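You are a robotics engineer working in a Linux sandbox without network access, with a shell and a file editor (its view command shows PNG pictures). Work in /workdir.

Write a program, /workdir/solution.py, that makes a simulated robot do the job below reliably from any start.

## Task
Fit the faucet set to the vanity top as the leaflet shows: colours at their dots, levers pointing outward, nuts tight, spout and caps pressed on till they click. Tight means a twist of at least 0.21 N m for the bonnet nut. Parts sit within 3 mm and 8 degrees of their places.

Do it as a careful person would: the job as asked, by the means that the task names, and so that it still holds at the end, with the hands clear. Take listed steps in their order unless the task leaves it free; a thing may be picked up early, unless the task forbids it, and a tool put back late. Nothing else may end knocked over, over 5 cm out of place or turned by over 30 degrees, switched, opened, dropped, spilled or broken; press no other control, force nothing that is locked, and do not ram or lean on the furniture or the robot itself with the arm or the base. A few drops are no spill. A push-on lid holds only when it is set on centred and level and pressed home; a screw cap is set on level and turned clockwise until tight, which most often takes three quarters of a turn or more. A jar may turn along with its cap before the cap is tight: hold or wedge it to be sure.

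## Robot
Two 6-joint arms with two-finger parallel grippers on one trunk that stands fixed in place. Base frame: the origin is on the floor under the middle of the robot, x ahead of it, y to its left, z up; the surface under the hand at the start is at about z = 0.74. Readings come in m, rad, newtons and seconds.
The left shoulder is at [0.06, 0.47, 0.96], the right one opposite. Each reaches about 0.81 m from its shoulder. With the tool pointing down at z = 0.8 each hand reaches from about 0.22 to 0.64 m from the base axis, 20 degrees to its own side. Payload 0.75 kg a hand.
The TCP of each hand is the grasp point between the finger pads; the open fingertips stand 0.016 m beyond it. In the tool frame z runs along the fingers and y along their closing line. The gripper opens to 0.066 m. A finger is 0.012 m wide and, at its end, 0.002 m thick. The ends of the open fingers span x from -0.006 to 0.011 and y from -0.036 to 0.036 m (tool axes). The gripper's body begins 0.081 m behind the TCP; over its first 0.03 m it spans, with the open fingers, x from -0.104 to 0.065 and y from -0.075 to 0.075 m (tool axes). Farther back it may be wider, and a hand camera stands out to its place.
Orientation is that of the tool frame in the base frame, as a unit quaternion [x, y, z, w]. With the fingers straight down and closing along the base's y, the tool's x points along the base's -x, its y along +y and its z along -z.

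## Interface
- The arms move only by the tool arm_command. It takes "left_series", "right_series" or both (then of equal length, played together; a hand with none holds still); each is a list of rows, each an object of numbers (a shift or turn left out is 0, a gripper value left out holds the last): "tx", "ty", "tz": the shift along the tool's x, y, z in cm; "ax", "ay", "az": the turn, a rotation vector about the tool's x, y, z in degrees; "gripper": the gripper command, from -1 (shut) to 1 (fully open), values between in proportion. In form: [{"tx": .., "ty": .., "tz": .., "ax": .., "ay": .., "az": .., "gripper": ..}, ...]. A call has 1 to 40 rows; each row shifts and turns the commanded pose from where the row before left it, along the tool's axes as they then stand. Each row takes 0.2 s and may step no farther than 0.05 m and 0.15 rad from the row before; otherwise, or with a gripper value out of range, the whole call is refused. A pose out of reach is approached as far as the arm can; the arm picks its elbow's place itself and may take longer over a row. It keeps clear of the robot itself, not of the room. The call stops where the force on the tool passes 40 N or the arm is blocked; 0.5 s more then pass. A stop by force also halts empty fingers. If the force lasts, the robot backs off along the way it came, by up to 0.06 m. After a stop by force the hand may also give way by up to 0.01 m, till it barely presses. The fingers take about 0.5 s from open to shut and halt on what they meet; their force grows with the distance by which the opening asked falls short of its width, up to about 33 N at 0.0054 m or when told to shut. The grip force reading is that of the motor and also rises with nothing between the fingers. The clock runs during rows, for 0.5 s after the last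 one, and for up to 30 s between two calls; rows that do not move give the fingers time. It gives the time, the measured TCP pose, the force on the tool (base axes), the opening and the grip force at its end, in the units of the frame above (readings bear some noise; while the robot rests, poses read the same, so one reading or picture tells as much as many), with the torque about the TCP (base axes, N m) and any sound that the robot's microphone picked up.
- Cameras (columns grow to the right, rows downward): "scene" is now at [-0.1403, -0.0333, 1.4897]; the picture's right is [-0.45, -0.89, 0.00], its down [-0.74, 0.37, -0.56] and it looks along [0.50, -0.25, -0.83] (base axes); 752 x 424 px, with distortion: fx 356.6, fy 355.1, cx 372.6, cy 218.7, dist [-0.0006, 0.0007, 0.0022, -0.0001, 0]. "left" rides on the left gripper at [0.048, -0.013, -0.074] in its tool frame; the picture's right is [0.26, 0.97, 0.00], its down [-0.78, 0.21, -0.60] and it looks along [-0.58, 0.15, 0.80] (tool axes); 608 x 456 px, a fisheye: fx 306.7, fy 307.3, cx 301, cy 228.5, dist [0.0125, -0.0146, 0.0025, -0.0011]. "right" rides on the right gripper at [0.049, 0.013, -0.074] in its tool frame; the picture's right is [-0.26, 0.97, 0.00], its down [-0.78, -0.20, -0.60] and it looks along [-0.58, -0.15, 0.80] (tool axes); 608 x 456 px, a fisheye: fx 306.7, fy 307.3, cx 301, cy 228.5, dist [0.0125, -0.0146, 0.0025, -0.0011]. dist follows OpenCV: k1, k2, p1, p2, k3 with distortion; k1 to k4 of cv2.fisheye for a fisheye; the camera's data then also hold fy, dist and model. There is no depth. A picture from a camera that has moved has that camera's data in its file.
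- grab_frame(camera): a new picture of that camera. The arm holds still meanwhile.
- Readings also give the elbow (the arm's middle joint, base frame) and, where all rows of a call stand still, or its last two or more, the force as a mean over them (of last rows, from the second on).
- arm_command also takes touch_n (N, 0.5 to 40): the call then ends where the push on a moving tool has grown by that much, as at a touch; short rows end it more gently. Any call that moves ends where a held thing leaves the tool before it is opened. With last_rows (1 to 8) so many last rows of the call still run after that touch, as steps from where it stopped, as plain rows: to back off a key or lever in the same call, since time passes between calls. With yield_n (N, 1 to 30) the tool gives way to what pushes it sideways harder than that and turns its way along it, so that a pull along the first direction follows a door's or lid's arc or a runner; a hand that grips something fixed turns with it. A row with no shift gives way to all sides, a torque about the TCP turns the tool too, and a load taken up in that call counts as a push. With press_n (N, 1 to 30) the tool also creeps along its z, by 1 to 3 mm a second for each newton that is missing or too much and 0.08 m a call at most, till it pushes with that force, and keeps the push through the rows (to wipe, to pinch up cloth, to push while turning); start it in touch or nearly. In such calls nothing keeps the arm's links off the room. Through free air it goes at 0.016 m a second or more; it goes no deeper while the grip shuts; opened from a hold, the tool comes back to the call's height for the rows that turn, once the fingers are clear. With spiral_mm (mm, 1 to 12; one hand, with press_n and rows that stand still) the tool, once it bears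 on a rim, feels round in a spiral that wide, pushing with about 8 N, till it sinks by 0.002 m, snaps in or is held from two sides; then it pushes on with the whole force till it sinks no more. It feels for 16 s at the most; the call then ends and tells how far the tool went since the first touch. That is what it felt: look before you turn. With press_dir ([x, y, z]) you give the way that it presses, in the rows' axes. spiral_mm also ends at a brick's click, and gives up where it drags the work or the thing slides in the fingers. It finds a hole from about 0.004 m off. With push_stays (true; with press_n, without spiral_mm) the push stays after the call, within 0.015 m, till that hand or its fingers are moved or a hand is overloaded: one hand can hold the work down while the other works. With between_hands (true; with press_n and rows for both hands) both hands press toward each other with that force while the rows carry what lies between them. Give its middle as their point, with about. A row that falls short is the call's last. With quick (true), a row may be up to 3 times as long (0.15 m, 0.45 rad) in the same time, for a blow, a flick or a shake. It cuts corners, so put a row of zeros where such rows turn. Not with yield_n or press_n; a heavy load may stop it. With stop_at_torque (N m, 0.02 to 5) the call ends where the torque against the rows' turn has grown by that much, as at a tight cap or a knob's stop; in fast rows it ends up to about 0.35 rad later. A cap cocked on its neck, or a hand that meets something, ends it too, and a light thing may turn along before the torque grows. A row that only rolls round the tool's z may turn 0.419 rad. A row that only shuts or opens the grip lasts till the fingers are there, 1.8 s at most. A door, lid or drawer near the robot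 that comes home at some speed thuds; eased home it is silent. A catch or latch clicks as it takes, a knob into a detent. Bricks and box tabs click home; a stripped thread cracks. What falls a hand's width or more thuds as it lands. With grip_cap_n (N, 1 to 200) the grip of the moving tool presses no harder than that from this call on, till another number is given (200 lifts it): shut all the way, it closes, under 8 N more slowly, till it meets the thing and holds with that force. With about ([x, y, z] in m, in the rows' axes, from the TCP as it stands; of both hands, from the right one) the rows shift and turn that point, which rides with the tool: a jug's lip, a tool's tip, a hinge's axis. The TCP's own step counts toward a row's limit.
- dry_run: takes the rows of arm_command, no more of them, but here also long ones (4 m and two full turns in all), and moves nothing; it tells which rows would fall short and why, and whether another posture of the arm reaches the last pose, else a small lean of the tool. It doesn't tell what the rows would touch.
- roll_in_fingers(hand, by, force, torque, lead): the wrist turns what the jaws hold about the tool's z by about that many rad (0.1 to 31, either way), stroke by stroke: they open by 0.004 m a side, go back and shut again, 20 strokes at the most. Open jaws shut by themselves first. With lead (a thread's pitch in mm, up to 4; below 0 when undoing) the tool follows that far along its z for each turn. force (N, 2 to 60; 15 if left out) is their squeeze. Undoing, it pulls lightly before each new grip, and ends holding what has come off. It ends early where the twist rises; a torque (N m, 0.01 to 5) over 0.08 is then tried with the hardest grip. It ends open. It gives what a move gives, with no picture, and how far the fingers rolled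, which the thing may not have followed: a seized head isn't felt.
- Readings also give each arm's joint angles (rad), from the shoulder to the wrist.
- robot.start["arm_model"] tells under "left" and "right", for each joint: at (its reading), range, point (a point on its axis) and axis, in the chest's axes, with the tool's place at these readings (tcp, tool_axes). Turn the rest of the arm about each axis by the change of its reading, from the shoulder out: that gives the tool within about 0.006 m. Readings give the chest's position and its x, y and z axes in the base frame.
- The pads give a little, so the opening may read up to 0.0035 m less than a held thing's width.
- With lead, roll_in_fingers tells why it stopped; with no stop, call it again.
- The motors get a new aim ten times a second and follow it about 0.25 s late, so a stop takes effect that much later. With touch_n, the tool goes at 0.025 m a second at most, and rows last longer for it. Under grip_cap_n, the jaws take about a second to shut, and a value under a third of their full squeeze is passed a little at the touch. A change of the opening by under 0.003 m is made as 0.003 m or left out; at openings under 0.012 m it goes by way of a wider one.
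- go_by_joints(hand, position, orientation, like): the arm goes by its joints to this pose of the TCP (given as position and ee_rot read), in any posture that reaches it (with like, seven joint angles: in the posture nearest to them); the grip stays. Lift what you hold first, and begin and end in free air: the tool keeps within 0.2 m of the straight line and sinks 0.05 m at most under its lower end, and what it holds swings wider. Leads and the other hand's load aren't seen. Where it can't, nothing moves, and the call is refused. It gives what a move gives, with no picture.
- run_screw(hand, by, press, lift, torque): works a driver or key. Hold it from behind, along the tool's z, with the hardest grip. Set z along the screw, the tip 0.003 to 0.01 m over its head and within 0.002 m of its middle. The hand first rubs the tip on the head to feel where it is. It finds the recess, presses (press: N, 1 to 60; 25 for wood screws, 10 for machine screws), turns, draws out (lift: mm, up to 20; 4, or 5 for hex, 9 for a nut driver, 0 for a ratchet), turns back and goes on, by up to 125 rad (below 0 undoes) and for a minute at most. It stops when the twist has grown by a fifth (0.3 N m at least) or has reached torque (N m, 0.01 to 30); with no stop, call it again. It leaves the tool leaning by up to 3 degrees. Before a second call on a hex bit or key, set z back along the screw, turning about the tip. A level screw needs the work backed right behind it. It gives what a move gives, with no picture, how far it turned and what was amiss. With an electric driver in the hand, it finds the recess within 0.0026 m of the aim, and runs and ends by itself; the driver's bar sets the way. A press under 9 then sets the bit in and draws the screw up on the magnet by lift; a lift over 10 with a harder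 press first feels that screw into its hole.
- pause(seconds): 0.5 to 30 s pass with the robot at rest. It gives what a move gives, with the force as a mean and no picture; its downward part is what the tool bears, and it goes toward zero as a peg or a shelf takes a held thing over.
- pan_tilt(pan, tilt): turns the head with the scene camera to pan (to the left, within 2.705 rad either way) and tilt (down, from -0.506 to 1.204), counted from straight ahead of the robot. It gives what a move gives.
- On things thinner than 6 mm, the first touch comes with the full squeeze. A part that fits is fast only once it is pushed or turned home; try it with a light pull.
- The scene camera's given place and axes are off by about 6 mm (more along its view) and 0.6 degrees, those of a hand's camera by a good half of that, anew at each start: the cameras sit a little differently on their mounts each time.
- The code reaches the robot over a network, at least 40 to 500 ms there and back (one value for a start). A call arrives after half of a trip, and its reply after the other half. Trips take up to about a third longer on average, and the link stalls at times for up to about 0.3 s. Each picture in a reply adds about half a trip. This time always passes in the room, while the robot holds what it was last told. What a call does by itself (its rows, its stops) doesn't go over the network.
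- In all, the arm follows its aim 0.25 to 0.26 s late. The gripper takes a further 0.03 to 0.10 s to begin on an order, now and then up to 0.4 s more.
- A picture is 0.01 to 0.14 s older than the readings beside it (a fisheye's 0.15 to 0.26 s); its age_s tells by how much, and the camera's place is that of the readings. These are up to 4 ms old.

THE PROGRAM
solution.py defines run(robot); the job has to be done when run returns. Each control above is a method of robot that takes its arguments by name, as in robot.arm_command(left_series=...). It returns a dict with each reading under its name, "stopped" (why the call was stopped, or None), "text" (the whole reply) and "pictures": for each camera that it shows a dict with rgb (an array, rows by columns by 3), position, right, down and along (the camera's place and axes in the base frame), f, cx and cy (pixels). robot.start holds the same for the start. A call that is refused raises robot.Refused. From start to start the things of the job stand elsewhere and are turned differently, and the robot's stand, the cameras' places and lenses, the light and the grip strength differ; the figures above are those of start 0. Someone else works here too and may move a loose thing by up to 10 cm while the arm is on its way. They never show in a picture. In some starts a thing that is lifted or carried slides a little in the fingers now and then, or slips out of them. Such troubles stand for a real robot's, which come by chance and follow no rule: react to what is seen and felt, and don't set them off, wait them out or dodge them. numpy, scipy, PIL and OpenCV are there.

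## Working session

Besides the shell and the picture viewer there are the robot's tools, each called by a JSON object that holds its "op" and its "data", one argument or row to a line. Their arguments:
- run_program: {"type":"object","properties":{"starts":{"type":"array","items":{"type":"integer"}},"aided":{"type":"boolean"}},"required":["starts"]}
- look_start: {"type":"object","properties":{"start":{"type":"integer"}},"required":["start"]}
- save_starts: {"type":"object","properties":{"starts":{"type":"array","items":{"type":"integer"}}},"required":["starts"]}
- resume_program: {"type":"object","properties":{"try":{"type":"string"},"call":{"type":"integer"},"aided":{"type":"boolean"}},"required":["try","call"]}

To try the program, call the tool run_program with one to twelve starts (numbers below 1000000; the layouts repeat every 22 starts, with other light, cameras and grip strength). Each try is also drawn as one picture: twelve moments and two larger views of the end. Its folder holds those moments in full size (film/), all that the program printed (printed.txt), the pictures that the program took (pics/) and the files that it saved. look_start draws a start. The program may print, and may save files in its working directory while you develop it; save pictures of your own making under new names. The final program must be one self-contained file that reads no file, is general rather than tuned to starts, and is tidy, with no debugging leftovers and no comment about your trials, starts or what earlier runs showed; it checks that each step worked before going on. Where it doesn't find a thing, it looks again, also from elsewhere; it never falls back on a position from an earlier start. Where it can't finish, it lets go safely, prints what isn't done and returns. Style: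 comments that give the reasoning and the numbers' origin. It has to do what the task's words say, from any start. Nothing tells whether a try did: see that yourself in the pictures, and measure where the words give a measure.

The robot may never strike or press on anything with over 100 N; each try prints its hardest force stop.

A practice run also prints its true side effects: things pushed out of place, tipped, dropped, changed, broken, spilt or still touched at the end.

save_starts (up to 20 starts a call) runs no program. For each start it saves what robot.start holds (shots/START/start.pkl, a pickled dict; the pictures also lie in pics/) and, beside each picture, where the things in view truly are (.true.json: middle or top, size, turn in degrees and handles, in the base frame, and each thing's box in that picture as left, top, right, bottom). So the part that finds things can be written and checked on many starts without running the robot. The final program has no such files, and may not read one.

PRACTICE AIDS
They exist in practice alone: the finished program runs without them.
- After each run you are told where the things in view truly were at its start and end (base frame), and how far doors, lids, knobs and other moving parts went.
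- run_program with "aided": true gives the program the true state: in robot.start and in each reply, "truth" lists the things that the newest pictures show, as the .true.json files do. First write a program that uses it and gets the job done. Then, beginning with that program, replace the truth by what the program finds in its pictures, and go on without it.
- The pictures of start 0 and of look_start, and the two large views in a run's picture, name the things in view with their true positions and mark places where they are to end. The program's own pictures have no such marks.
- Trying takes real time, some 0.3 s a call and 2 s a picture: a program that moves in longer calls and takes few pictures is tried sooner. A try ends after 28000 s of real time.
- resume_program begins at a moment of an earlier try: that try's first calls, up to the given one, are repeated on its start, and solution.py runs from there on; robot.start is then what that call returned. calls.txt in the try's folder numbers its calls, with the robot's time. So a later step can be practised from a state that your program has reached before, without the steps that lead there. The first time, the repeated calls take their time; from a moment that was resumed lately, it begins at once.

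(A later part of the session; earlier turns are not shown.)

```bash
cd /workdir; tail -n +420 src/m_job.py; cat src/z_run.py src/head.txt src/f_room.py src/e_arm.py
```

```text
            except (Trouble, self.robot.Refused, ValueError) as trouble:   # a fit to a poor view may be singular
                trace('FAIL', trouble)
                if isinstance(trouble, Astray):
                    self.astray, self.left.load, self.right.load = trouble, None, None
                    self.scene.parts.remove(trouble.part)
                if not left:
                    raise Trouble(trouble) from None
                print(f'Trying again, as {trouble}.')

    def put_back(self, arm):
        """Returns the part in hand to where it was taken from, or else to the nearest free place."""
        planner = Planner(self.scene, arm.load, self.origin, [])
        held = [Carry(0.0, arm, arm.grip, arm.held.inv)]
        for stop in [self.origin] + planner.stops(arm):
            for carry in carries(arm.load.kind, held, stop, planner.terrain)[:not stop.aloft]:
                self.poise(carry)
                return self.set_down(carry)
        raise Trouble(f'there is no place for the {arm.load.kind.name}')

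    def clear_hands(self):
        for arm, action in itertools.product(self.arms, (self.put_back, self.park)):
            try:
                if arm.load or action == self.park and self.scene.vanity:
                    self.recover()
                    action(arm)
            except (Trouble, self.robot.Refused) as trouble:
                print(f'The {arm.side} hand is not clear: {trouble}.')

    def fit(self, kind, place, yaw=0.0):
        home = self.scene.vanity.pose @ Pose(place + Z * FITS[kind].home, turn(Z * yaw))
        self.misses, self.right.clicked = [], False
        part = self.persist(self.place, kind, home)
        if kind is NUT:
            self.persist(self.tighten, part, home, tries=3)
        part.pose = home
        trace('done', self, part, home)


def steps(red_side):
    """The leaflet's steps in their order: a kind of part, its place and, if that matters, its heading."""
    hot, cold = VALVES[red_side], VALVES[1 - red_side]
    return [(CARTRIDGES[0], hot), (CARTRIDGES[1], cold), (NUT, hot), (NUT, cold),
            (RING, cold), (RING, hot), (RING, SHANK), (SLEEVE, SHANK), (BELL, hot), (BELL, cold),
            (LEVER, hot, heading(hot)), (LEVER, cold, heading(cold)), (CAPS[0], hot), (CAPS[1], cold),
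            (STOPPER, DRAIN), (PIN, GUIDE), (SPOUT, SHANK, heading(DRAIN))]
def run(robot):
    job, todo = Job(robot), steps(0)
    try:
        job.survey()
        todo = steps(job.scene.red_side)
        while todo:
            job.fit(*todo[0])
            todo.pop(0)
        print('The faucet set is fitted.')
    except Trouble as trouble:
        print(f'Stopped, as {trouble}. Not fitted:', ', '.join(kind.name for kind, *_ in todo))
    job.clear_hands()
"""Fits a widespread faucet set to a vanity top, in the order of its leaflet.

The arms read their poses only to some millimetres and degrees, far less finely than the parts
fit. So the hand cameras find all things by their outlines, and each sighting also calibrates the
arm. The right arm fits the parts; the left one brings it those that lie out of its reach.
"""
# ---------------------------------------------------------------- room to move

def filled(corners, spacing):
    """Points on the lines between all corners of a convex body."""
    return np.concatenate([np.linspace(a, b, int(norm(a - b) / spacing) + 2)
                           for a, b in itertools.combinations(corners, 2)])


# The hand behind its fingers: the fingers' rail, the camera, the housing opposite it, the wrist.
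# All are taken to begin 5 mm early, as the hand may come that much lower than planned.
HAND_BODY = [filled(box(*spans), 18 * MM) for spans in (
    ((-20, 20), (-75, 75), (-76, -111)), ((35, 65), (-28, 28), (-66, -105)),
    ((-104, -30), (-32, 32), (-95, -145)), ((-35, 35), (-35, 35), (-111, -240)))]
FINGER_POINTS = np.r_[filled(np.r_[FINGER_BLADE, [(-5 * MM, 1 * MM, 16 * MM)]], 8 * MM), FINGER_ROOT]
VANITY_BODIES = ([filled(rim, 8 * MM) for rim in RIMS] + [BASIN]
                 + [shape.hull() + place for shape, place in VANITY.members if isinstance(shape, Lathe)])


def hand_bodies(opening):
    return HAND_BODY + fingers(FINGER_POINTS, opening)


def hand_points(opening):
    return np.concatenate(hand_bodies(opening))


class Terrain:
    """A map of how high things stand on and round the table."""
    CELL, CORNER, SIZE = 2 * MM, np.array([-0.2, -1.1]), (600, 900)

    def __init__(self, bodies):
        slices = []
        for points in bodies:
            levels = np.linspace(points[:, 2].min(), points[:, 2].max(), 16)
            slices += [(top, points[points[:, 2] >= foot - 1e-9]) for foot, top in zip(levels, levels[1:])]
        self.heights = np.full(self.SIZE, TABLE, np.float32)
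        for top, points in sorted(slices, key=lambda piece: piece[0]):
            cv2.fillConvexPoly(self.heights, cv2.convexHull(np.int32(np.c_[self.cells(points)[::-1]])), top)
        self.widened = {0: self.heights}

    def pare(self):
        """Takes all things to be a little slimmer and lower, which lets the fingers graze them."""
        self.heights = cv2.erode(self.heights, np.ones((3, 3))) - 0.7 * MM
        self.widened = {0: self.heights}

    def cells(self, points):
        cells = np.clip((points[..., :2] - self.CORNER) / self.CELL + 0.5, 0, np.subtract(self.SIZE, 1))
        return cells[..., 0].astype(int), cells[..., 1].astype(int)

    def height(self, points, margin=0):
        """The greatest height within the margin round each point."""
        if margin not in self.widened:
            size = 2 * round(margin / self.CELL) + 1
            brush = cv2.getStructuringElement(cv2.MORPH_ELLIPSE, (size, size))
            self.widened[margin] = cv2.dilate(self.heights, brush)
        return self.widened[margin][self.cells(points)]

    def headroom(self, points, margin):
        return (points[:, 2] - self.height(points, margin)).min()

    def leeway(self, points):
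        """The least shift aside that takes the points well away from all walls, if there is one."""
        shifts = sorted(grid(20 * MM, 4 * MM), key=norm)
        return next((shift for shift in shifts if self.headroom(points + shift, 12 * MM) > 0), ORIGIN)
# ---------------------------------------------------------------- arms

class Trouble(Exception):
    """A step didn't work; it may be tried again."""


class Astray(Trouble):
    """A part has to be looked for, round the place where it last was."""

    def __init__(self, part, place, why):
        super().__init__(f'the {part.kind.name} {why}')
        self.part, self.place = part, place


ROW = 0.2   # seconds
# The joints act as springs with friction. How far each gives (rad per N m), and the torque at
# which it starts to move backward and forward, are measured in free air.
GIVE = np.array([0.008, 0.0064, 0.0052, 0.012, 0.012, 0.03])
FRICTION = np.array([[-0.3, -1.9, -1.35, -0.08, -0.3, -0.04], [0.3, 1.15, 1.35, 0.08, 0.3, 0.04]])
BEARING = GIVE * FRICTION[1] * [0, 1, 0, 0, 0, 0]   # the lead with which the hand is about to sink
PITCHING = np.array([0, 1, 1, 0, 1, 0], bool)   # the joints whose torque stands out from the noise
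# How far the true arm may differ from its model: six joint zeros, two link lengths, and the
# twists of its foot and of its hand.
ARM_DOUBT = block_diag(np.diag(np.repeat([0.7, 2.2], 3) * DEG) ** 2, np.eye(2) * (2 * MM) ** 2,
                       spread(6 * MM, 2 * MM, 0.3 * DEG), spread(1 * MM, 1.5 * MM, 0.3 * DEG))
# Silhouette edges of a finger and corners of its blade and root, in mm in the tool frame with y
# counted from its gripping face; triangulated from the hand cameras at several openings.
FINGER_EDGES = (((-0.5, 0.0, 17.5), (-22.8, 6.1, -44.5), 24), ((9.0, 0.3, 16.1), (3.6, 0.1, 15.8), 6),
                ((8.7, 2.7, 15.9), (16.4, 18.4, -22.0), 24))
FINGER_BLADE = np.array([(11, 0, 16), (1.5, 0, 16), (10, 2.5, 16), (22, 5.5, -38), (20, 24.5, -37),
                         (-25, 6.6, -51), (-25, 25, -51)]) * MM
FINGER_ROOT = np.array([(x, y, z) for y in (6.5, 25) for x, z in
                        ((22, -39), (27, -43), (28, -49), (21, -59), (20, -81), (-20, -81), (-25, -53))]) * MM


def fingers(points, opening):
    return [(points + Y * opening / 2) * [1, side, 1] for side in (1, -1)]


def about_y(angle):
    c, s = np.cos(angle), np.sin(angle)
    return np.array([[c, 0, s], [0, 1, 0], [-s, 0, c]])


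def about_z(angle):
    c, s = np.cos(angle), np.sin(angle)
    return np.array([[c, -s, 0], [s, c, 0], [0, 0, 1]])


class Chain:
    """Kinematics of a turning foot, shoulder, elbow and three-axis wrist, with their errors."""

    def __init__(self, shoulder, lengths, crook, errors):
        self.zeros = errors[:6]
        self.upper, self.fore = lengths[:2] + errors[6:8]
        self.crook = crook
        self.foot = Pose(shoulder).nudged(errors[8:14])
        self.hand = Pose(Z * lengths[2]).nudged(errors[14:20])
        self.from_foot, self.from_hand = self.foot.inv, self.hand.inv

    def pose(self, joints):
        q = joints + self.zeros
        plane = about_z(q[0])
        forearm = plane @ about_y(q[1] + q[2])
        wrist = plane @ about_y(q[1] + self.crook)[:, 2] * self.upper + forearm[:, 2] * self.fore
        return self.foot @ Pose(wrist, forearm @ about_z(q[3]) @ about_y(q[4]) @ about_z(q[5])) @ self.hand

    def joints(self, pose, like=np.zeros(6)):
        """The elbow-up joint angles for a tool pose, or None if it is too far. Of the wrist's two
        ways to bend, it takes the one that is more like the given posture."""
        wrist = self.from_foot @ pose @ self.from_hand
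        far = norm(wrist.p)
        if not 0.12 < far < self.upper + self.fore:
            return None
        slope = np.arccos(wrist.p[2] / far)
        upper = slope - np.arccos((far ** 2 + self.upper ** 2 - self.fore ** 2) / (2 * far * self.upper))
        fore = slope + np.arccos((far ** 2 + self.fore ** 2 - self.upper ** 2) / (2 * far * self.fore))
        R = (about_z(heading(wrist.p)) @ about_y(fore)).T @ wrist.R
        way = 1 if np.cos(heading(R[:, 2]) - like[3]) > 0 else -1
        return np.array([heading(wrist.p), upper - self.crook, fore - upper + self.crook, heading(way * R[:, 2]),
                         way * np.arccos(np.clip(R[2, 2], -1, 1)), heading(way * R[2] * [-1, 1, 0])]) - self.zeros

    def jacobian(self, joints, point=(0, 0, 0)):
        """Shift of a point of the tool and turn of the tool, per turn of each joint."""
        here = self.pose(joints)
        moved = [self.pose(joints + step) for step in np.eye(6) * 1e-5]
        return np.transpose([np.r_[m(point) - here(point), turn_of(m.R @ here.R.T)] for m in moved]) / 1e-5


def camera_of(picture):
    axes = Rotation.from_matrix(np.c_[picture['right'], picture['down'], picture['along']])
    return Pose(picture['position'], axes.as_matrix())


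class Arm:
    """One arm with its hand and camera. Poses are true ones, as far as calibration knows them."""

    def __init__(self, robot, side):
        self.robot, self.side = robot, side
        model = robot.start['arm_model'][side]
        self.signs = np.ones(6) if side == 'right' else np.array([-1, 1, 1, -1, 1, -1])
        self.limits = np.delete(model['range'], 2, 0).T
        shoulder, elbow, wrist = np.array(model['point'])[[1, 3, 5]]
        self.shoulder = shoulder + robot.start['chest position']
        outward = about_z(self.signs[0] * model['at'][0])[:, 0]
        crook = np.arctan2((elbow - shoulder) @ outward, (elbow - shoulder)[2]) - model['at'][1]
        self.build = self.shoulder, norm([elbow - shoulder, wrist - elbow, model['tcp'] - wrist]), crook
        self.errors = np.zeros(len(ARM_DOUBT))
        self.nominal = self.chain = Chain(*self.build, self.errors)
        self.drift = np.zeros(6)   # the way each joint was last driven, or 0 if that isn't known
        self.load = self.held = self.grip = None   # the part in hand, its pose there, and the grip on it
        self.clicked = False
        self.read(robot.start)
        self.mount = self.read_mount = self.pose.inv @ camera_of(robot.start['pictures'][side])

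    def read(self, reply):
        self.reply = reply
        reading = {key[len(self.side) + 1:]: value for key, value in reply.items() if key.startswith(self.side)}
        # The joints and the turn read to about 0.6 mrad, the position to 0.08 mm: all are merged.
        q = np.delete(reading['joint angles'], 2) * self.signs
        pose, weights = self.nominal.pose(q), np.repeat([0.6 / 0.08, 1], 3)
        off = np.r_[reading['position'] - pose.p, turn_of(Rotation.from_quat(reading['ee_rot']).as_matrix() @ pose.R.T)]
        slopes = self.nominal.jacobian(q) * weights[:, None]
        self.q = q + np.linalg.solve(slopes.T @ slopes + np.eye(6), slopes.T @ (off * weights))
        self.force = np.array(reading.get('mean force', reading['force']))
        self.torque, self.opening = np.array(reading['ft_torque']), reading['gripper_width']
        self.clicked |= bool(re.search('heard:.*(snap|click)', reply['text']))

    @property
    def pose(self):
        return self.chain.pose(self.q)

    def bearing(self, point):
        return heading(np.asarray(point) - self.shoulder)

    def reach(self, pose, margin=0.0, like=np.zeros(6)):
        """Joint angles for the pose, if it keeps this far (rad) from stops and singular postures."""
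        q = self.chain.joints(pose, like)
        if q is None or q[2] < self.chain.crook + 0.26 + margin or abs(q[4]) < 0.1 + margin:
            return None
        return q if np.all((q > self.limits[0] + 0.03 + margin) & (q < self.limits[1] - 0.03 - margin)) else None

    def effort(self):
        """What each motor exerts beyond gravity. The force reading is reckoned from just that."""
        axes = self.nominal.jacobian(self.q, self.nominal.from_hand.p)
        felt = -np.r_[self.force @ axes[:3, :3], self.torque @ axes[3:, 3:]]
        return np.where(PITCHING, felt, 0.7 * self.drift * FRICTION[1])

    def aim(self):
        """Where the motors aim. Against an obstacle they stiffen to over twice their free rate."""
        effort = self.effort()
        free = np.clip(effort, *1.7 * FRICTION)
        return self.q + GIVE * (free + 0.4 * (effort - free))

    def push(self):
        """How hard the shoulder bears down at the hand, beyond its own friction."""
        return (self.effort()[1] - FRICTION[1, 1]) / norm((self.pose.p - self.shoulder)[:2])

    def free_push(self):
        """The push as it reads while the hand sinks freely. It reads less as long as the shoulder rests."""
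        return np.clip(self.push(), 0.5, 2)

    def send(self, rows, **options):
        for first in range(0, len(rows), 40):
            series = {self.side + '_series': rows[first:first + 40]}
            self.read(self.robot.arm_command(**series, **options))
            if self.load and (self.opening < self.grip.width / 2 or 'left the tool' in self.reply['text']):
                raise Astray(self.load, self.pose.p, 'slipped out of the fingers')
            if self.reply['stopped']:
                break
        return self.reply['stopped']

    def drive(self, aims, rest=2, **options):
        """Takes the motors' aim through these joint angles; the first is where it stands now."""
        poses = [self.nominal.pose(aim) for aim in aims]
        rows = []
        for a, b in zip(poses, poses[1:]):
            twist = a.twist_to(b)
            count = int(max(norm(twist[:3]) / 0.048, norm(twist[3:]) / 0.145)) + 1
            for i in range(count):
                step = np.r_[twist[:3] @ turn(twist[3:] * i / count) * 100, twist[3:] / DEG] / count
                rows.append(dict(zip(('tx', 'ty', 'tz', 'ax', 'ay', 'az'), step.tolist())))
        stopped = self.send(rows + [{'tz': 0.0}] * rest, **options)
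        if stopped and not options:
            raise Trouble(f'the {self.side} hand was stopped: {stopped}')
        return stopped

    def follow(self, path, steady=False, **options):
        """Takes the joints along a path, each aim leading by what that joint's friction needs.
        In a steady move, a joint that goes on as before is taken to have its lead already."""
        effort, last, aims = np.clip(self.effort(), *1.7 * FRICTION), self.q, [self.aim()]
        kept = (aims[0] - last - GIVE * effort) * steady
        for q in path:
            way = np.sign(q - last) * (np.abs(q - last) > 0.0007)
            starts = (way != 0) & ((way != self.drift) | (not steady))
            effort = np.where(starts, np.where(way > 0, FRICTION[1], FRICTION[0]) * (0.7 if steady else 1), effort)
            last, self.drift = np.where(way, q, last), np.where(way, way, self.drift)
            aims.append(last + GIVE * effort + kept)
        return self.drive(aims, **options)

    def line(self, start, goal, speed):
        """Joint angles, a row apart, along a straight line."""
        twist = start.twist_to(goal)
        count = int(max(norm(twist[:3]) / (ROW * speed), norm(twist[3:]) / 0.1)) + 1
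        path = [self.reach(start.nudged(twist * (i + 1) / count), like=self.q) for i in range(count)]
        if any(q is None for q in path):
            raise Trouble(f'the {self.side} hand cannot reach')
        return path

    def sweep(self, start, end, speed=0.17):
        """Joint angles, a row apart, with all joints turning evenly."""
        places = [self.chain.pose(q).p for q in np.linspace(start, end, 5)]
        count = int(max(norm(np.diff(places, axis=0)).sum() / (ROW * speed), norm((end - start)[3:]) / 0.125)) + 2
        return list(np.linspace(start, end, count)[1:])

    def move(self, goal, speed=0.08, **options):
        return self.follow(self.line(self.pose, goal, speed), **options)

    def veer(self, aside, point):
        """The turn of the joints that shifts a point of the tool aside. That is left to the
        wrist, which has far less friction than shoulder and elbow."""
        slopes = self.chain.jacobian(self.q, point)[:2] * [0, 0, 0, 1, 1, 0]
        return np.linalg.solve(slopes.T @ slopes + 0.003 * np.eye(6), slopes.T @ aside[:2])

    def inch(self, step, aside, point):
        path = self.line(self.pose, self.pose.shifted(step), 0.015)
        self.follow(path + self.veer(aside, point), steady=True)

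    def bear(self, more, aside, point):
        """Adds so many newtons to a plumb push at a point of the tool. Aiming lower instead
        would tip the hand, as the wrist would go on while the shoulder is held up."""
        aim, levers = self.aim(), self.chain.jacobian(self.q, point)[2]
        self.drive([aim, aim - 0.6 * GIVE * levers * more + self.veer(aside, point)], rest=1)

    def ease(self, goal, point, slant=Z, tries=2):
        """Comes down to the goal from above, so that the friction stays the same, and steers a
        point of the tool onto its place. The slant is the way back up, per unit of height."""
        def lack():
            off = goal(point) - self.pose(point)
            return off - (slant - Z) * off[2]

        for above in (12 * MM, 9 * MM):
            off = lack()
            if norm(off[:2]) > 2.5 * MM or off[2] < -above - 6 * MM or norm(self.pose.twist_to(goal)[3:]) > 1.2 * DEG:
                self.move(goal.shifted(slant * above))
        for _ in range(8):
            off = lack()
            trace('ease', self, off)
            if off[2] > -1 * MM or self.push() > 7:
                break
            self.inch(slant * max(off[2], -4 * MM), 0.7 * off, point)
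        if off[2] > 2.2 * MM and tries > 1:   # a joint has broken loose with a jerk
            self.move(goal.shifted(slant * 14 * MM))
            self.ease(goal, point, slant, tries - 1)

    def relax(self):
        """Takes the strain out of the joints, so that the hand won't jump when it grips or lets go."""
        self.drive([self.aim(), self.q + BEARING / 2])

    def open(self, opening=OPEN):
        self.send([{'gripper': float(min(2 * opening / OPEN - 1, 1))}] + [{'tz': 0.0}] * 2)

    def shut(self, force):
        if force < 7:   # fingers that graze the table would stall under so light a cap
            self.send([{'gripper': float(2 * self.grip.width / OPEN - 1)}, {'tz': 0.0}], grip_cap_n=12)
        self.send([{'gripper': -1.0}] + [{'tz': 0.0}] * 3, grip_cap_n=float(force))
        if self.opening > self.grip.width:   # a light grip closes slowly
            self.send([{'tz': 0.0}] * 6)

    def nudge(self, change):
        self.errors = self.errors + change
        self.chain = Chain(*self.build, self.errors)

    def snap(self):
        picture = self.robot.grab_frame(camera=self.side)['pictures'][self.side]
        return picture, self.nominal.joints(camera_of(picture) @ self.read_mount.inv, self.q), self.opening

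    def find_mount(self, snaps):
        """Finds how the camera sits from where the fingers show. In the mean of several pictures
        they alone stay sharp."""
        picture, _, opening = snaps[0]
        mean = np.sqrt(np.mean([snap[0]['rgb'].astype(np.float32) ** 2 for snap in snaps], 0))
        view = View({**picture, 'rgb': mean}, self.mount)
        view.grain = 100
        edges = Wire(*[line(*ends, count) for a, b, count in FINGER_EDGES
                       for ends in fingers(np.array([a, b]) * MM, opening)])
        match = view.fit(edges, Pose(), spread(3 * MM, 3 * MM, 0.2 * DEG, 0.2 * DEG),
                         reaches=(20, 14, 10, 6, 4, 2, 1.5, 1.2))
        if match.score < 0.6:
            raise Trouble(f'the {self.side} camera does not show the fingers')
        self.mount = match.pose.inv @ self.mount

    def look(self):
        return HandView(self, *self.snap())


class HandView(View):
    """A picture with the fingers masked, whose pose keeps up with the arm's calibration."""

    def __init__(self, arm, picture, q, opening):
        super().__init__(picture)
        self.arm, self.q, self.opening = arm, q, opening
        self.chain = self.colours = None
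        for corners in fingers(FINGER_BLADE, opening) + fingers(FINGER_ROOT, opening):
            self.cover(self.hand(corners))

    @property
    def hand(self):
        return self.arm.chain.pose(self.q)

    @property
    def pose(self):
        if self.chain is not self.arm.chain:
            self.chain, self.camera = self.arm.chain, self.hand @ self.arm.mount
        return self.camera
```

```bash
cd /workdir; cat src/g_world.py
```

```text
# ---------------------------------------------------------------- where things are

class Thing:
    """Something on the table. In a holder, it may be sunk in, and has to rise to be clear."""

    def __init__(self, kind, pose, holder=None, sunk=-1.0, clear=0.0):
        self.kind, self.pose, self.holder, self.sunk, self.clear = kind, pose, holder, sunk, clear
        self.fitted = False

    def put(self, pose, sunk=-1.0, clear=0.0):
        self.pose, self.holder, self.sunk, self.clear = pose, None, sunk, clear

    @property
    def points(self):
        return self.pose(self.kind.points)

    @property
    def middle(self):
        return self.pose(self.kind.middle)

    @property
    def doubt(self):
        """How it may lie otherwise than thought. What stands upright has its height and tilt from
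        the ground; but a lever off its peg doesn't stand."""
        stands = self.pose.axis[2] > np.cos(3.5 * DEG) and (self.kind is not LEVER or self.holder)
        height, tilt = (0.6 * MM, 0.8 * DEG) if stands else (2 * MM, 4 * DEG)
        return spread(4 * MM, height, tilt, 4 * DEG, self.pose.R)

    def nudge(self, twist):
        self.pose = self.pose.nudged(twist)

    def is_at(self, pose):
        """Within the task's 3 mm and 8 degrees; a part that hasn't dropped in shows by its height.
        A turn of 3.5 degrees already takes a lever's middle 2 mm aside."""
        off, skew = self.pose(Z * self.kind.middle) - pose(Z * self.kind.middle), pose.twist_to(self.pose)[3:]
        return (norm(off[:2]) < 3 * MM and abs(off[2]) < 2.5 * MM and norm(skew[:2]) < 7 * DEG
                and (self.kind.round or abs(skew[2]) < 3.5 * DEG))


class Belief:
    """A Kalman filter over the errors of both arms and the poses of the things. Each sighting
    tells where a thing is and, at the same time, how far the arm is from where it reads."""
    # What no calibration removes: the encoders' ticks, as they show at the camera.
    JITTER = spread(0.25 * MM, 0.3 * MM, 0.07 * DEG, 0.07 * DEG)

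    def __init__(self):
        self.spans, self.covariance = {}, np.zeros((0, 0))

    def doubt(self, owner, covariance):
        """Enters an arm or thing anew, forgetting how well it was known."""
        if owner not in self.spans:
            self.spans[owner] = slice(len(self.covariance), len(self.covariance) + len(covariance))
            self.covariance = np.pad(self.covariance, (0, len(covariance)))
        span = self.spans[owner]
        self.covariance[span] = self.covariance[:, span] = 0
        self.covariance[span, span] = covariance

    def expect(self, view, thing):
        """How the thing's apparent twist depends on the state, and its covariance."""
        arm, tiny = view.arm, 1e-6
        cameras = [Chain(*arm.build, arm.errors + step).pose(view.q) @ arm.mount
                   for step in np.eye(len(arm.errors)) * tiny]
        cameras += [view.pose.nudged(step) for step in np.eye(6) * tiny]
        shifts = np.transpose([thing.pose.twist_to(view.pose @ c.inv @ thing.pose) for c in cameras]) / tiny
        slopes = np.zeros((6, len(self.covariance)))
        slopes[:, self.spans[arm]], slopes[:, self.spans[thing]] = shifts[:, :-6], np.eye(6)
        return slopes, slopes @ self.covariance @ slopes.T + shifts[:, -6:] @ self.JITTER @ shifts[:, -6:].T

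    def learn(self, thing, match, slopes, doubt):
        """Takes in a match that was fitted with that doubt round the thing's pose."""
        gain = self.covariance @ slopes.T @ np.linalg.inv(doubt)
        change = gain @ thing.pose.twist_to(match.pose)
        remains = np.linalg.inv(np.linalg.inv(doubt) + match.information)
        self.covariance -= gain @ (doubt - remains) @ gain.T
        self.covariance = (self.covariance + self.covariance.T) / 2
        for owner, span in self.spans.items():
            owner.nudge(change[span])


def dots_in(view, channel):
    """Where round spots of a primary colour on white lie, if they are at the deck's height."""
    rgb = view.rgb.astype(np.float32)
    strong = rgb[..., channel] > 1.45 * np.delete(rgb, channel, 2).max(2) * (1 if channel == 0 else 0.85) + 5
    *_, stats, centres = cv2.connectedComponentsWithStats((strong & (view.clear > 0)).astype(np.uint8))
    found = []
    for area, centre in zip(stats[1:, cv2.CC_STAT_AREA], centres[1:]):
        place = view.on_level(centre, DECK)
        rim = disc(8, 16)[0]
        if area > 15 and 0.4 < area / (cv2.contourArea(view.project(place + rim).astype(np.float32)) + 1) < 1.8:
            around = view.sample(rgb, view.project(place + 2 * rim)).min(1)
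            if np.median(around) > 2 * view.sample(rgb, centre).min():
                found.append(place)
    return found


def colours_of(picture, white, cloth):
    """Sorts pixels by value and by red and blue over green, all relative to the deck's white."""
    rgb = np.float32((picture + 2.0) / white)
    value, red, blue = rgb.max(-1), rgb[..., 0] / rgb[..., 1], rgb[..., 2] / rgb[..., 1]
    like_cloth = np.hypot(red - cloth[0] / cloth[1], blue - cloth[2] / cloth[1]) < 0.1
    plain = (np.hypot(red - 1, blue - 1.03) < 0.17) & ~like_cloth
    change = np.log((picture + np.float32(20)) / (cv2.medianBlur(picture, 121) + np.float32(20)))
    odd = cv2.dilate(np.uint8(np.ptp(change, axis=-1) / 0.12 + abs(change.mean(-1)) / 0.3 > 1), np.ones((3, 3)))
    tests = ((CLOTH, like_cloth), (BLACK, (value < 0.2) | plain & (value < 0.42)),
             (GREY, plain & (value > 0.33) & (value < 0.85)), (WHITE, plain & (value > 0.7)),
             (WOOD, (abs(red - 1.2) < 0.12) & (abs(blue - 0.74) < 0.11)),
             (BRASS, (abs(red - 1.25) < 0.25) & (blue < 0.63)),
             (RED, (red > 1.7) & (value > 0.2)), (BLUE, (blue > 1.55) & (value > 0.25)), (ODD, odd))
    return sum(test.astype(np.uint16) * np.uint16(colour) for colour, test in tests)


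class Mosaic:
    """How far several views agree on a colour, at any height above a patch of ground."""
    STEP = 3 * MM

    def __init__(self, views, centre, reach, terrain=None):
        xs, ys = np.meshgrid(*(np.arange(c - r, c + r, self.STEP) for c, r in zip(centre, reach)), indexing='ij')
        heights = terrain.height(np.dstack([xs, ys])) if terrain else np.full(xs.shape, TABLE)
        self.views, self.ground, self.layers, self.shares = views, np.dstack([xs, ys, heights]), {}, {}

    def share(self, colour, level):
        if level not in self.layers:
            pixels = [view.project(self.ground + Z * level * self.STEP) for view in self.views]
            shown = np.array([view.shows(p) & (unit(view.pose.p - self.ground)[..., 2] > 0.55)
                              for view, p in zip(self.views, pixels)])
            seen = [view.sample(view.colours, p, cv2.INTER_NEAREST) for view, p in zip(self.views, pixels)]
            self.layers[level] = seen * shown, shown.sum(0)
        if (colour, level) not in self.shares:
            seen, count = self.layers[level]
            self.shares[colour, level] = np.float32((seen & colour > 0).sum(0) / (count + 0.3))
        return self.shares[colour, level]

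    def likely(self, looks, postures, free, count):
        """The poses whose colours are most like the looks, with their scores."""
        scores = []
        for posture in postures:
            score = 1
            for colour, points in looks:
                cells = np.round(posture(points) / self.STEP).astype(int)
                size = abs(cells[:, :2]).max()
                stencil = np.zeros((2 * size + 1,) * 2)
                stencil[cells[:, 0] + size, cells[:, 1] + size] = 1
                share = self.share(colour, round(cells[:, 2].mean()))
                score = score * abs(cv2.filter2D(share, -1, stencil / stencil.sum(), borderType=cv2.BORDER_CONSTANT))
            scores.append(score ** (1 / len(looks)))
        best, which = np.max(scores, 0), np.argmax(scores, 0)
        best = 0.9 * best + 0.1 * cv2.GaussianBlur(best, (0, 0), 3)   # gives a plateau a peak
        peaks = np.argwhere((best == cv2.dilate(best, np.ones((9, 9)))) & (best > 0.2) & free)
        return [(postures[which[peak]].shifted(self.ground[peak]), best[peak])
                for peak in sorted(map(tuple, peaks), key=lambda peak: -best[peak])[:count]]


def seek(view, shape, pose, doubt, reach, restarts):
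    """Fits a shape that may lie as far as the reach beside the line of sight to its pose."""
    sight = pose.p - view.pose.p
    across = unit(np.cross(sight, view.pose.R[:, 0]))
    shifts = grid(reach, max(norm(sight) / view.focal[0], reach / 25), across, np.cross(unit(sight), across))
    slid = view.slide(shape, pose, shifts)
    return view.best_fit(shape, [slid @ restart for restart in restarts], doubt, pose)


class Scene:
    """The vanity and the parts, as far as they have been seen."""

    def __init__(self, arms):
        self.arms, self.belief, self.vanity, self.parts = arms, Belief(), None, []
        self.furniture, self.whites, self.cloths = [*STAND], {}, {}

    def find_vanity(self, views):
        """Finds the vanity by its two dots and calibrates both arms on it."""
        pairs = [(view, red, blue) for view in views for red in dots_in(view, 0) for blue in dots_in(view, 2)]
        pairs.sort(key=lambda pair: abs(norm(pair[1] - pair[2]) - norm(DOTS[0] - DOTS[1])))
        for first, red, blue in pairs[:8]:
            self.red_side = int(red[1] < blue[1])
            R = turn(Z * heading(np.cross(blue - red if self.red_side else red - blue, Z)))
            self.vanity = Thing(Kind('vanity', VANITY), Pose((red + blue) / 2 - R @ DOTS.mean(0), R))
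            self.reopen(spread(0.03, 1e-6, yaw=0.1))
            if self.sight_vanity(first):
                break
        else:
            raise Trouble('the vanity was not found')
        views = sorted(views, key=lambda view: norm(view.pose.p - first.pose.p))
        missed = [view for view in views[1:] if not self.sight_vanity(view)]
        for view in missed:
            self.sight_vanity(view)
        # The first corrections are too large to be linear, so the filter starts over from there.
        # From now on the vanity stays put: all other poses are relative to it.
        self.reopen(spread(1e-6, 1e-6))
        used = [view.arm for view in views if self.sight_vanity(view)]
        if min(used.count(arm) for arm in self.arms) < 2:
            raise Trouble('the vanity was seen too seldom')

    def reopen(self, vanity_doubt):
        self.belief.doubt(self.vanity, vanity_doubt)
        for arm in self.arms:
            self.belief.doubt(arm, ARM_DOUBT)

    def exposed(self, thing):
        """The thing's shape, less what the vanity and its fittings hide of it."""
        near = [part for part in self.parts if part.fitted and norm(part.pose.p - thing.pose.p) < 0.15]
        return Exposed(thing.kind.shape, thing.sunk, [(other.kind.shape, thing.pose.inv @ other.pose)
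                                                      for other in [self.vanity, *near] if other is not thing])

    def sight_vanity(self, view):
        vanity, shape = self.vanity, self.exposed(self.vanity)
        slopes, doubt = self.belief.expect(view, vanity)
        unsure = np.sqrt(doubt[0, 0] + doubt[1, 1])
        match = view.fit(shape, vanity.pose, doubt)
        if match.score < 0.65 and match.seen > 0.2 and unsure > 2 * MM:
            shifts = [dot - vanity.pose(DOTS[side]) for channel, side in ((0, self.red_side), (2, 1 - self.red_side))
                      for dot in dots_in(view, channel)]
            for shift in [np.zeros(3)] + [shift for shift in shifts if norm(shift) < 4 * unsure]:
                rough = view.fit(Group(*DECK_MARKS), vanity.pose.shifted(shift), doubt, vanity.pose,
                                 (25, 18, 12, 8, 5))
                match = max(match, view.fit(shape, rough.pose, doubt, vanity.pose), key=lambda m: m.score)
        trace('vanity', view, vanity, match)
        if match.score < 0.55 or match.seen < 0.2:
            return False
        self.belief.learn(vanity, match, slopes, doubt)
        return True

    def terrain(self, without=(), more=()):
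        bodies = [*more] + [self.vanity.pose(points) for points in VANITY_BODIES]
        bodies += [(part.pose @ seat)(np.r_[band(4, 0), band(4, height / MM)])
                   for part in self.parts if part.kind is BOARD for _, seat, height in BOARD.holds]
        return Terrain(bodies + self.furniture + [part.points for part in self.parts if part not in without])

    def learn_colours(self, views):
        """Each camera has its own cast: takes white from the deck, and the table's colour beside it."""
        def commonest(arm, points):
            pixels = [(view, view.project(self.vanity.pose(points))) for view in views if view.arm is arm]
            samples = np.concatenate([v.sample(v.rgb, p)[v.shows(p)] for v, p in pixels]) + 2.0
            alike = norm(unit(samples)[:, None] - unit(samples)) < 0.025
            return np.median(samples[alike[alike.sum(1).argmax()]], 0)

        self.whites = {arm: commonest(arm, box((-200, -100, 30), (-180, -50, 50, 180), [0])) for arm in self.arms}
        rim = self.vanity.pose(np.linspace(CORNERS, np.roll(CORNERS, -1, 0), 20, axis=1).reshape(-1, 3))
        for view in views:
            cv2.fillPoly(view.clear, [np.int32(view.project(rim))], 0)
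        beside = box(range(-220, 0, 30), (-500, -420, -340, 340, 420, 500), [-85])
        self.cloths = {arm: commonest(arm, beside) / self.whites[arm] for arm in self.arms}

    def find_leaflet(self, views):
        """The leaflet stands behind the vanity, where the hands have to keep clear of it."""
        edges, shifts, found = Wire(*map(line, SHEET, np.roll(SHEET, 1, 0), [12] * 4)), grid(0.13, 5 * MM), []
        for yaw in np.arange(-24, 25, 3) * DEG:
            pose = self.vanity.pose @ Pose((0.22, 0, TABLE - DECK), turn(Z * yaw))
            scores = np.divide(*np.sum([view.tally(edges, pose, shifts) for view in views], 0))
            found.append((scores.max(), pose.shifted(shifts[scores.argmax()])))
        _, pose = max(found, key=lambda pair: pair[0])
        trace('leaflet', _ * 100, self.vanity.pose.inv(pose.p) * 1000, heading(pose.R[:, 0]) / DEG)
        self.furniture.append(pose(filled(LEAFLET, 0.03)))

    def unsettle(self, thing, *deviations):
        self.belief.doubt(thing, spread(*deviations, thing.pose.R) if deviations else thing.doubt)

    def credit(self, view, kind, pose):
        """How much a score counts. The black ring has faint edges, but its colour vouches for it."""
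        shade = np.median(view.sample(view.rgb, view.project(pose(band(22.5, 7)))) / self.whites[view.arm])
        return 1.4 if kind is RING and shade < 0.45 else 1.0

    def sight(self, view, thing, least=0.45):
        """Corrects the thing's pose, and the arm's, by a view; tells whether the view shows it."""
        slopes, doubt = self.belief.expect(view, thing)
        shape, unsure = self.exposed(thing), np.sqrt(np.trace(doubt[:3, :3]))
        if thing.kind.holds:
            match = view.fit(shape, thing.pose, doubt, reaches=(12, 8, 5, 3, 2)[3 * int(unsure < 3 * MM):])
        else:
            match = seek(view, shape, thing.pose, doubt, 2 * unsure, thing.kind.restarts)
        twist, score = thing.pose.twist_to(match.pose), match.score * self.credit(view, thing.kind, match.pose)
        trace('sight', view, thing, match)
        if score < least or match.seen < 0.18 or surprise(twist, doubt) > 5:
            return False
        self.belief.learn(thing, match, slopes, doubt)
        return True

    @staticmethod
    def witnesses(views, thing, count=3):
        """The nearest views that show the thing."""
        shares = {view: view.shows(view.project(thing.points)).mean() for view in views}
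        return sorted((view for view in views if shares[view] > 0.45),
                      key=lambda view: norm(view.pose.p - thing.middle) / shares[view])[:count]

    def support(self, views, thing):
        """How well the edges in the best views bear out that the thing is about there."""
        shape, doubt, scores = self.exposed(thing), thing.doubt, []
        for view in self.witnesses(views, thing, 5):
            match = (view.fit(shape, thing.pose, doubt, reaches=(12, 8, 5, 3, 2)) if thing.kind.holds else
                     seek(view, shape, thing.pose, doubt, 5 * MM, thing.kind.restarts))
            scores.append(match.score * self.credit(view, thing.kind, match.pose))
        return np.mean(sorted(scores)[-2:]) if scores else 0.0

    def align(self, views, thing, reach=10 * MM, step=1.25 * MM):
        """Slides the thing to where the views show most of its outline; gives that share."""
        shifts, views = grid(reach, step), self.witnesses(views, thing)
        if len(views) < 2:
            return 0.0
        shares = np.divide(*np.sum([view.tally(thing.kind.shape, thing.pose, shifts) for view in views], 0))
        thing.pose = thing.pose.shifted(shifts[shares.argmax()])
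        return shares.max() * max(self.credit(view, thing.kind, thing.pose) for view in views)

    def enter(self, views, thing):
        self.unsettle(thing)
        for view in self.witnesses(views, thing):
            self.sight(view, thing, 0.4)
        self.parts.append(thing)
        return thing

    def mosaic(self, views, centre, reach, terrain=None):
        for view in views:
            if view.colours is None:
                view.colours = colours_of(view.rgb, self.whites[view.arm], self.cloths[view.arm])
        return Mosaic(views, centre, reach, terrain)

    def vacant(self, ground):
        """Which points of this patch are on level ground that nothing known takes up."""
        marks = [self.vanity.pose(shape.hull() + place) for shape, place in VANITY.members[1:]]
        taken = self.terrain(more=[points + Z * 2 * MM for points in marks]).height(ground)
        level = cv2.morphologyEx(ground[..., 2], cv2.MORPH_GRADIENT, np.ones((5, 5))) < 8 * MM
        return level & (taken < ground[..., 2] + MM) & (taken < DECK + MM)

    def apart(self, thing):
        """Whether the thing keeps clear of the known parts and marks, whose outlines may pass for its own."""
        others = [(part.middle, part.kind.radius) for part in self.parts if not part.kind.holds]
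        others += [(self.vanity.pose(place), 0) for _, place in VANITY.members]
        return all(norm(thing.middle - middle) > 0.8 * (thing.kind.radius + radius) for middle, radius in others)

    def comb(self, kind, mosaic, free):
        """Where a standing part's outline fits best on all the free ground."""
        things = [Thing(kind, Pose(place)) for place in mosaic.ground[::10, ::10][free[::10, ::10]]]
        things.sort(key=lambda thing: -self.align(mosaic.views, thing, 24 * MM, 2 * MM))
        return list(filter(self.apart, things))[:8]

    def by_colours(self, kind, mosaic, count):
        """Things of this kind that stand on the table, the likeliest first."""
        found = mosaic.likely(kind.looks, kind.postures([-Z], 5), self.vacant(mosaic.ground), count + 5)
        rated = [(score, self.support(mosaic.views, Thing(kind, pose)), Thing(kind, pose)) for pose, score in found]
        rated.sort(key=lambda rating: -rating[0] * rating[1] ** 2)
        trace('hunt', kind, rated)
        return [thing for _, support, thing in rated[:count] if support > 0.45]

    def by_outline(self, kind, mosaic, count):
        """Colours may fail: black is lost in a shadow, and chrome takes on the tint of the room."""
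        things = self.comb(kind, mosaic, self.vacant(mosaic.ground)) if kind in (RING, BELL, STOPPER) else []
        return [thing for thing in things[:4 * count] if self.support(mosaic.views, thing) > 0.45]

    def find_parts(self, views):
        """Enters what is still missing of the set; tells whether it is complete now."""
        def lack(kind):
            return INVENTORY[kind] - sum(part.kind is kind for part in self.parts)

        mosaic = self.mosaic(views, self.vanity.pose.p, (0.33, 0.6))
        for search in (self.by_colours, self.by_outline):
            for kind in filter(lack, INVENTORY):
                for thing in itertools.islice(filter(self.apart, search(kind, mosaic, lack(kind))), lack(kind)):
                    self.enter(views, thing)
                    for content, seat, clear in kind.holds:
                        sunk = kind.top - seat.p[2] - 0.1 * MM
                        self.enter(views, Thing(content, thing.pose @ seat, thing, sunk, clear))
        return not any(map(lack, INVENTORY))

    def find_stray(self, kind, views, centre, reach, seats):
        """Finds a part that may have come to rest anyhow, or in one of some seats; None if it can't."""
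        small = [part for part in self.parts if not part.kind.holds]
        for view, part in itertools.product(views, small):
            if not part.fitted:
                view.cover(part.points, 1)
        mosaic = self.mosaic(views, centre, (reach + 0.05,) * 2, self.terrain(small))
        free = self.vacant(mosaic.ground) & (norm((mosaic.ground - centre)[..., :2]) < reach)
        step = 5 if np.ptp(kind.points) > 0.06 else 12   # degrees: a step moves its ends by some 4 mm
        seats = [Thing(kind, seat.pose, sunk=seat.sunk, clear=seat.clear)
                 for seat in seats if norm(seat.middle - centre) < reach + 0.1]
        seats.sort(key=lambda seat: -self.align(views, seat, 2.5 * MM))
        rated = [(self.support(views, seat), seat) for seat in seats[:8]]
        for down in (-Z, *kind.falls):
            postures = kind.postures([down], step)
            found = [pair for posture in postures for pair in mosaic.likely([(ODD, kind.points)], [posture], free, 8)]
            things = [Thing(kind, pose) for pose, _ in sorted(found, key=lambda pair: -pair[1])[:100]]
            things += self.comb(kind, mosaic, free) if kind.round and down[2] == -1 else []
            shares = {thing: self.align(views, thing) for thing in things}
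            # Other edges may pass for the outline in each view by itself, but hardly in all at once.
            rated += [(min(self.support(views, thing), 1.15 * shares[thing]), thing)
                      for thing in sorted(filter(self.apart, things), key=shares.get)[-3:]]
        rated.sort(key=lambda pair: -pair[0] - 0.02 * pair[1].pose.axis[2])   # in doubt, it hasn't turned over
        trace('hunt', kind, [(0, support, thing) for support, thing in rated])
        return rated[0][1] if rated and rated[0][0] > 0.5 else None
```

```bash
cd /workdir; cat dev/d7.py; echo ------; cat dev/tr.py; echo -----; cat dev/f.py; cat dev/o.sh
```

```text
exec(open('/workdir/dev/lib.py').read());exec(open('/workdir/dev/tr.py').read())
class R: n=0
TR['r']=R
def upgrade(job):
    for p in job.scene.parts:
        if not hasattr(p,'clear'): p.clear={LEVER:.02,SPOUT:.04}.get(p.kind,max(p.sunk,0));p.holder=None
    job.astray=None;job.misses=[];job.scene.furniture[:1]=STAND
    for a in job.arms: a.clicked=False;a.grip=None
    return job
_t=trace
def trace(w,*a):
    if a[2]>float(os.environ.get('C',2.5)) or a[0].pose.p[2]>.84: _t(w,*a)
if __name__=='__main__':
 for f in sys.argv[1:]:
  job=upgrade(load_state(f));print(f)
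  for kind,place,*yaw in steps(0):
    fit=FITS[kind];home=job.scene.vanity.pose@Pose(place+Z*fit.home,turn(Z*(yaw or [0])[0]))
    try:
      part=min((p for p in job.scene.parts if p.kind is kind and not p.fitted),key=lambda p:norm(p.pose.p-home.p));g=Stop(home.shifted(Z * (fit.rest - fit.home)), fit.clear - fit.rest)
      for i in range(3):
        c=Planner(job.scene,part,g,[]).next_carry();part.put(c.end)
        job.left.load=None
        if c.stop.aloft: job.left.load=part;job.left.grip=c.grip;job.left.held=c.grasp.inv;job.left.q=job.left.reach(c.end@c.grasp)
        if c.stop is g: break
    except (Trouble,ValueError) as e: print(e);job.left.load=None
    part.pose=home;part.fitted=True
------
import rec,time,traceback
TR={'ims':[],'n':0,'low':[]}
def f1(v): return '('+' '.join('%.1f'%x for x in np.ravel(v))+')'
def f0(v): return '('+' '.join('%.0f'%x for x in np.ravel(v))+')'
def keep(view,items,label):
    os.makedirs('tr',exist_ok=True);TR['n']+=1
    try: cv2.imwrite('tr/%04d_%s.png'%(TR['r'].n,label.split()[0]),crop(view,items,250,label='            '+label,pad=1.6))
    except Exception: pass
RUNS=('lower','turn','wiggle','press')
def trace(w,*a):
    n=TR['r'].n
    if w=='FAIL':
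        if isinstance(a[0],ValueError): traceback.print_exc(limit=-3,file=sys.stdout)
        TR['fails']=TR.get('fails',0)+1+3*('nowhere' in str(a[0]) or 'not found' in str(a[0]))
        if TR['fails']>TR.get('maxfail',7): raise RuntimeError('too many: '+str(a[0]))
    if w=='hunt' and not TR.get('go') or w in('sight','vanity') and not TR.get('go') or w=='ease' and a[1][2]<-.001: return
    if w=='lower': TR['low'].append((-a[1]*1000,a[0].push()));return
    if TR['low']:
        L=TR['low'];TR['low']=[]
        print('\n' if TR.get('last') in RUNS else '',n,'  lower',len(L),'free %.1f'%L[0][1],'max %.1f'%max(norm(o[:2]) for o,p in L),*[f1(o)+'%.0f'%p for o,p in L[-3:]]);TR['last']=None
    if w!=TR.get('last') and TR.get('last') in RUNS: print()
    if w in RUNS or w=='ease':
        if w!=TR.get('last'): print(n,' ',w,end=' ')
        print('%.0f:%.0f'%(norm(a[1][:2])*1000,a[0].torque[2]*100) if w=='turn' else f1(-a[1]*1000)+'%.0f'%a[0].push(),end=' ')
    elif w=='hunt': print(n,'  hunt',a[0].name,*['%.2f/%.2f%s'%(*r[:2],f0(np.r_[r[2].middle*1000,np.arccos(np.clip(r[2].pose.axis[2],-1,1))/DEG])) for r in a[1][:3]])
    elif w=='sight':
        v,t,m=a;print(n,'  sight',t.kind.name,'%.2f/%.2f'%(m.score,m.seen),f1((m.pose.p-t.pose.p)*1000));keep(v,[(Exposed(t.kind.shape,t.sunk),m.pose)],'see %.2f'%m.score)
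    elif w=='vanity':
        v,t,m=a;print(n,'  vanity %.2f/%.2f'%(m.score,m.seen),f1(((m.pose@t.pose.inv)(v.hand.p)-v.hand.p)*1000))
    elif w=='hand':
        v,t,m=a;h=v.arm.held;pickle.dump(dict(n=n,kind=t.kind.name,mount=(v.arm.mount.p,v.arm.mount.R),held=(h.p,h.R),hand=(v.hand.p,v.hand.R),opening=v.opening,pad=v.arm.grip.pad,side=v.arm.side),open('hand.pkl','ab'));g=v.hand.inv@(m.pose or v.hand@h);c=v.arm.grip.point
        print(n,'  hand %.2f/%.2f'%(m.score,m.seen),f1(g(c)*1000),'d',f1((g(c)-h(c))*1000),'rot',f1(turn_of(g.R@h.R.T)/DEG),'w%.1f'%(v.opening*1000));keep(v,[(t.kind.shape,v.hand@g)],'hand %.2f'%m.score)
    elif w=='shut': print(n,' ',w,'%.1f of %.1f'%(a[0].opening*1000,a[1].width*1000),a[0].reply[a[0].side+'_grip_force'])
    elif w=='plan':
        p,c=a[:2];print(n,'PLAN',p.kind.name,f0(p.pose.p*1000),'cost',f1(a[2:]),'t%.0f'%time.process_time(),end=' ')
        print(*((c.arm.side,'g%g tilt %.0f/%.0f'%(c.grip.cost,np.arctan2(-c.grasp.R[2,0],-c.grasp.R[2,2])/DEG,np.arcsin(c.grasp.R[2,1])/DEG),'q',f1(c.arm.chain.joints(p.pose@c.grasp)),f1(c.arm.chain.joints(c.end@c.grasp)),'to',f0(c.end.p*1000)) if c.arm else ()))
    elif w in HOOK: HOOK[w](*a)
    else: print(n,' ',w,*[f1(x) if isinstance(x,(np.ndarray,float)) else x for x in a])
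    TR['last']=w
HOOK={}
def said(arm): return ' / '.join(l for l in arm.reply['text'].split('\n') if not l.startswith(('left_','right_','chest','head','clock','right joints','left joints')))
def begin(robot):
    cv2.setNumThreads(1);TR['r']=rec.Rec(robot);sys.stdout=open('out.txt','w',buffering=1);return TR['r'],int(os.getcwd().split('start')[-1].split('_')[0])
def resume(robot,path):
    job=load_state(path,robot)
    for a in job.arms: a.read(robot.start)
    TR['go']=1
    return job
def truth_near(p,r=.06):
    return '; '.join('%s %s t%s y%s'%(t['name'].split()[-1],f0(np.array(t['centre'])*1000),t['tilt'],t['yaw']) for t in TR['r'].last.get('truth',[]) if 'centre' in t and norm(np.array(t['centre'][:2])-p[:2])<r)
def views_of(run,state,ns=None):
    job=load_state(f'/workdir/runs/{run}/{state}.pkl');L=rec.load(run);V={}
    for n in ns or range(int(state.split('_')[1])+1):
        if L[n][0]=='grab_frame':
            a=getattr(job,L[n][1]['camera']);pic=rec.decode(L[n][2])['pictures'][a.side];r=[l[2] for l in L[:n+1] if a.side+'_gripper_width' in l[2]][-1]
            V[n]=HandView(a,pic,a.nominal.joints(camera_of(pic)@a.read_mount.inv,np.delete(r[a.side+'_joint angles'],2)*a.signs),r[a.side+'_gripper_width']);V[n].raw=pic['rgb']
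    return job,V
def state_after(run,n,before=False):
    S=sorted(int(f.split('_')[-1][:-4]) for f in glob.glob(f'/workdir/runs/{run}/done_*.pkl'))
    return 'done_%d'%(max(s for s in S if s<=n) if before else next((s for s in S if s>=n),S[-1]))
def observations(name):
    for o in pickle.load(open(f'/tmp/obs_{name}.pkl','rb')):
        v=View({**o['pic'],'rgb':cv2.imdecode(o['pic']['rgb'],1)},Pose(*o['cam']));v.clear=np.unpackbits(o['clear']).reshape(456,608);v.hand=Pose(*o['hand']);v.raw=cv2.imdecode(o['pic']['rgb'],1)
        yield o,v,Pose(*o['pose'])
-----
import sys,glob,re
for d in sorted(sum((glob.glob(f'/workdir/runs/{a}*') for a in sys.argv[1:]),[])):
    L=open(d+'/out.txt').read().split('\n');print('==',d.split('/')[-1],*[l for l in L if ' parts ' in l]);plan=0
    for i,l in enumerate(L):
        if 'PLAN' in l: plan=i
        if 'FAIL' in l or 'Error' in l: print('  ',re.sub(r' t\d+| q \(.*\) to',' ',L[plan])[:110].replace('PLAN ',''),'|',L[i-1][-70:] if i-1>plan else '','|',l.replace('; the commanded pose is now the measured one','').replace('  FAIL','').replace(' hand was stopped: stopped','')[:120])
o () 
{ 
    awk -v a=$2 -v b=$3 '{if($1+0>0)n=$1+0} n>=a&&n<=b' runs/$1/out.txt | cut -c1-${4:-200}
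}
```

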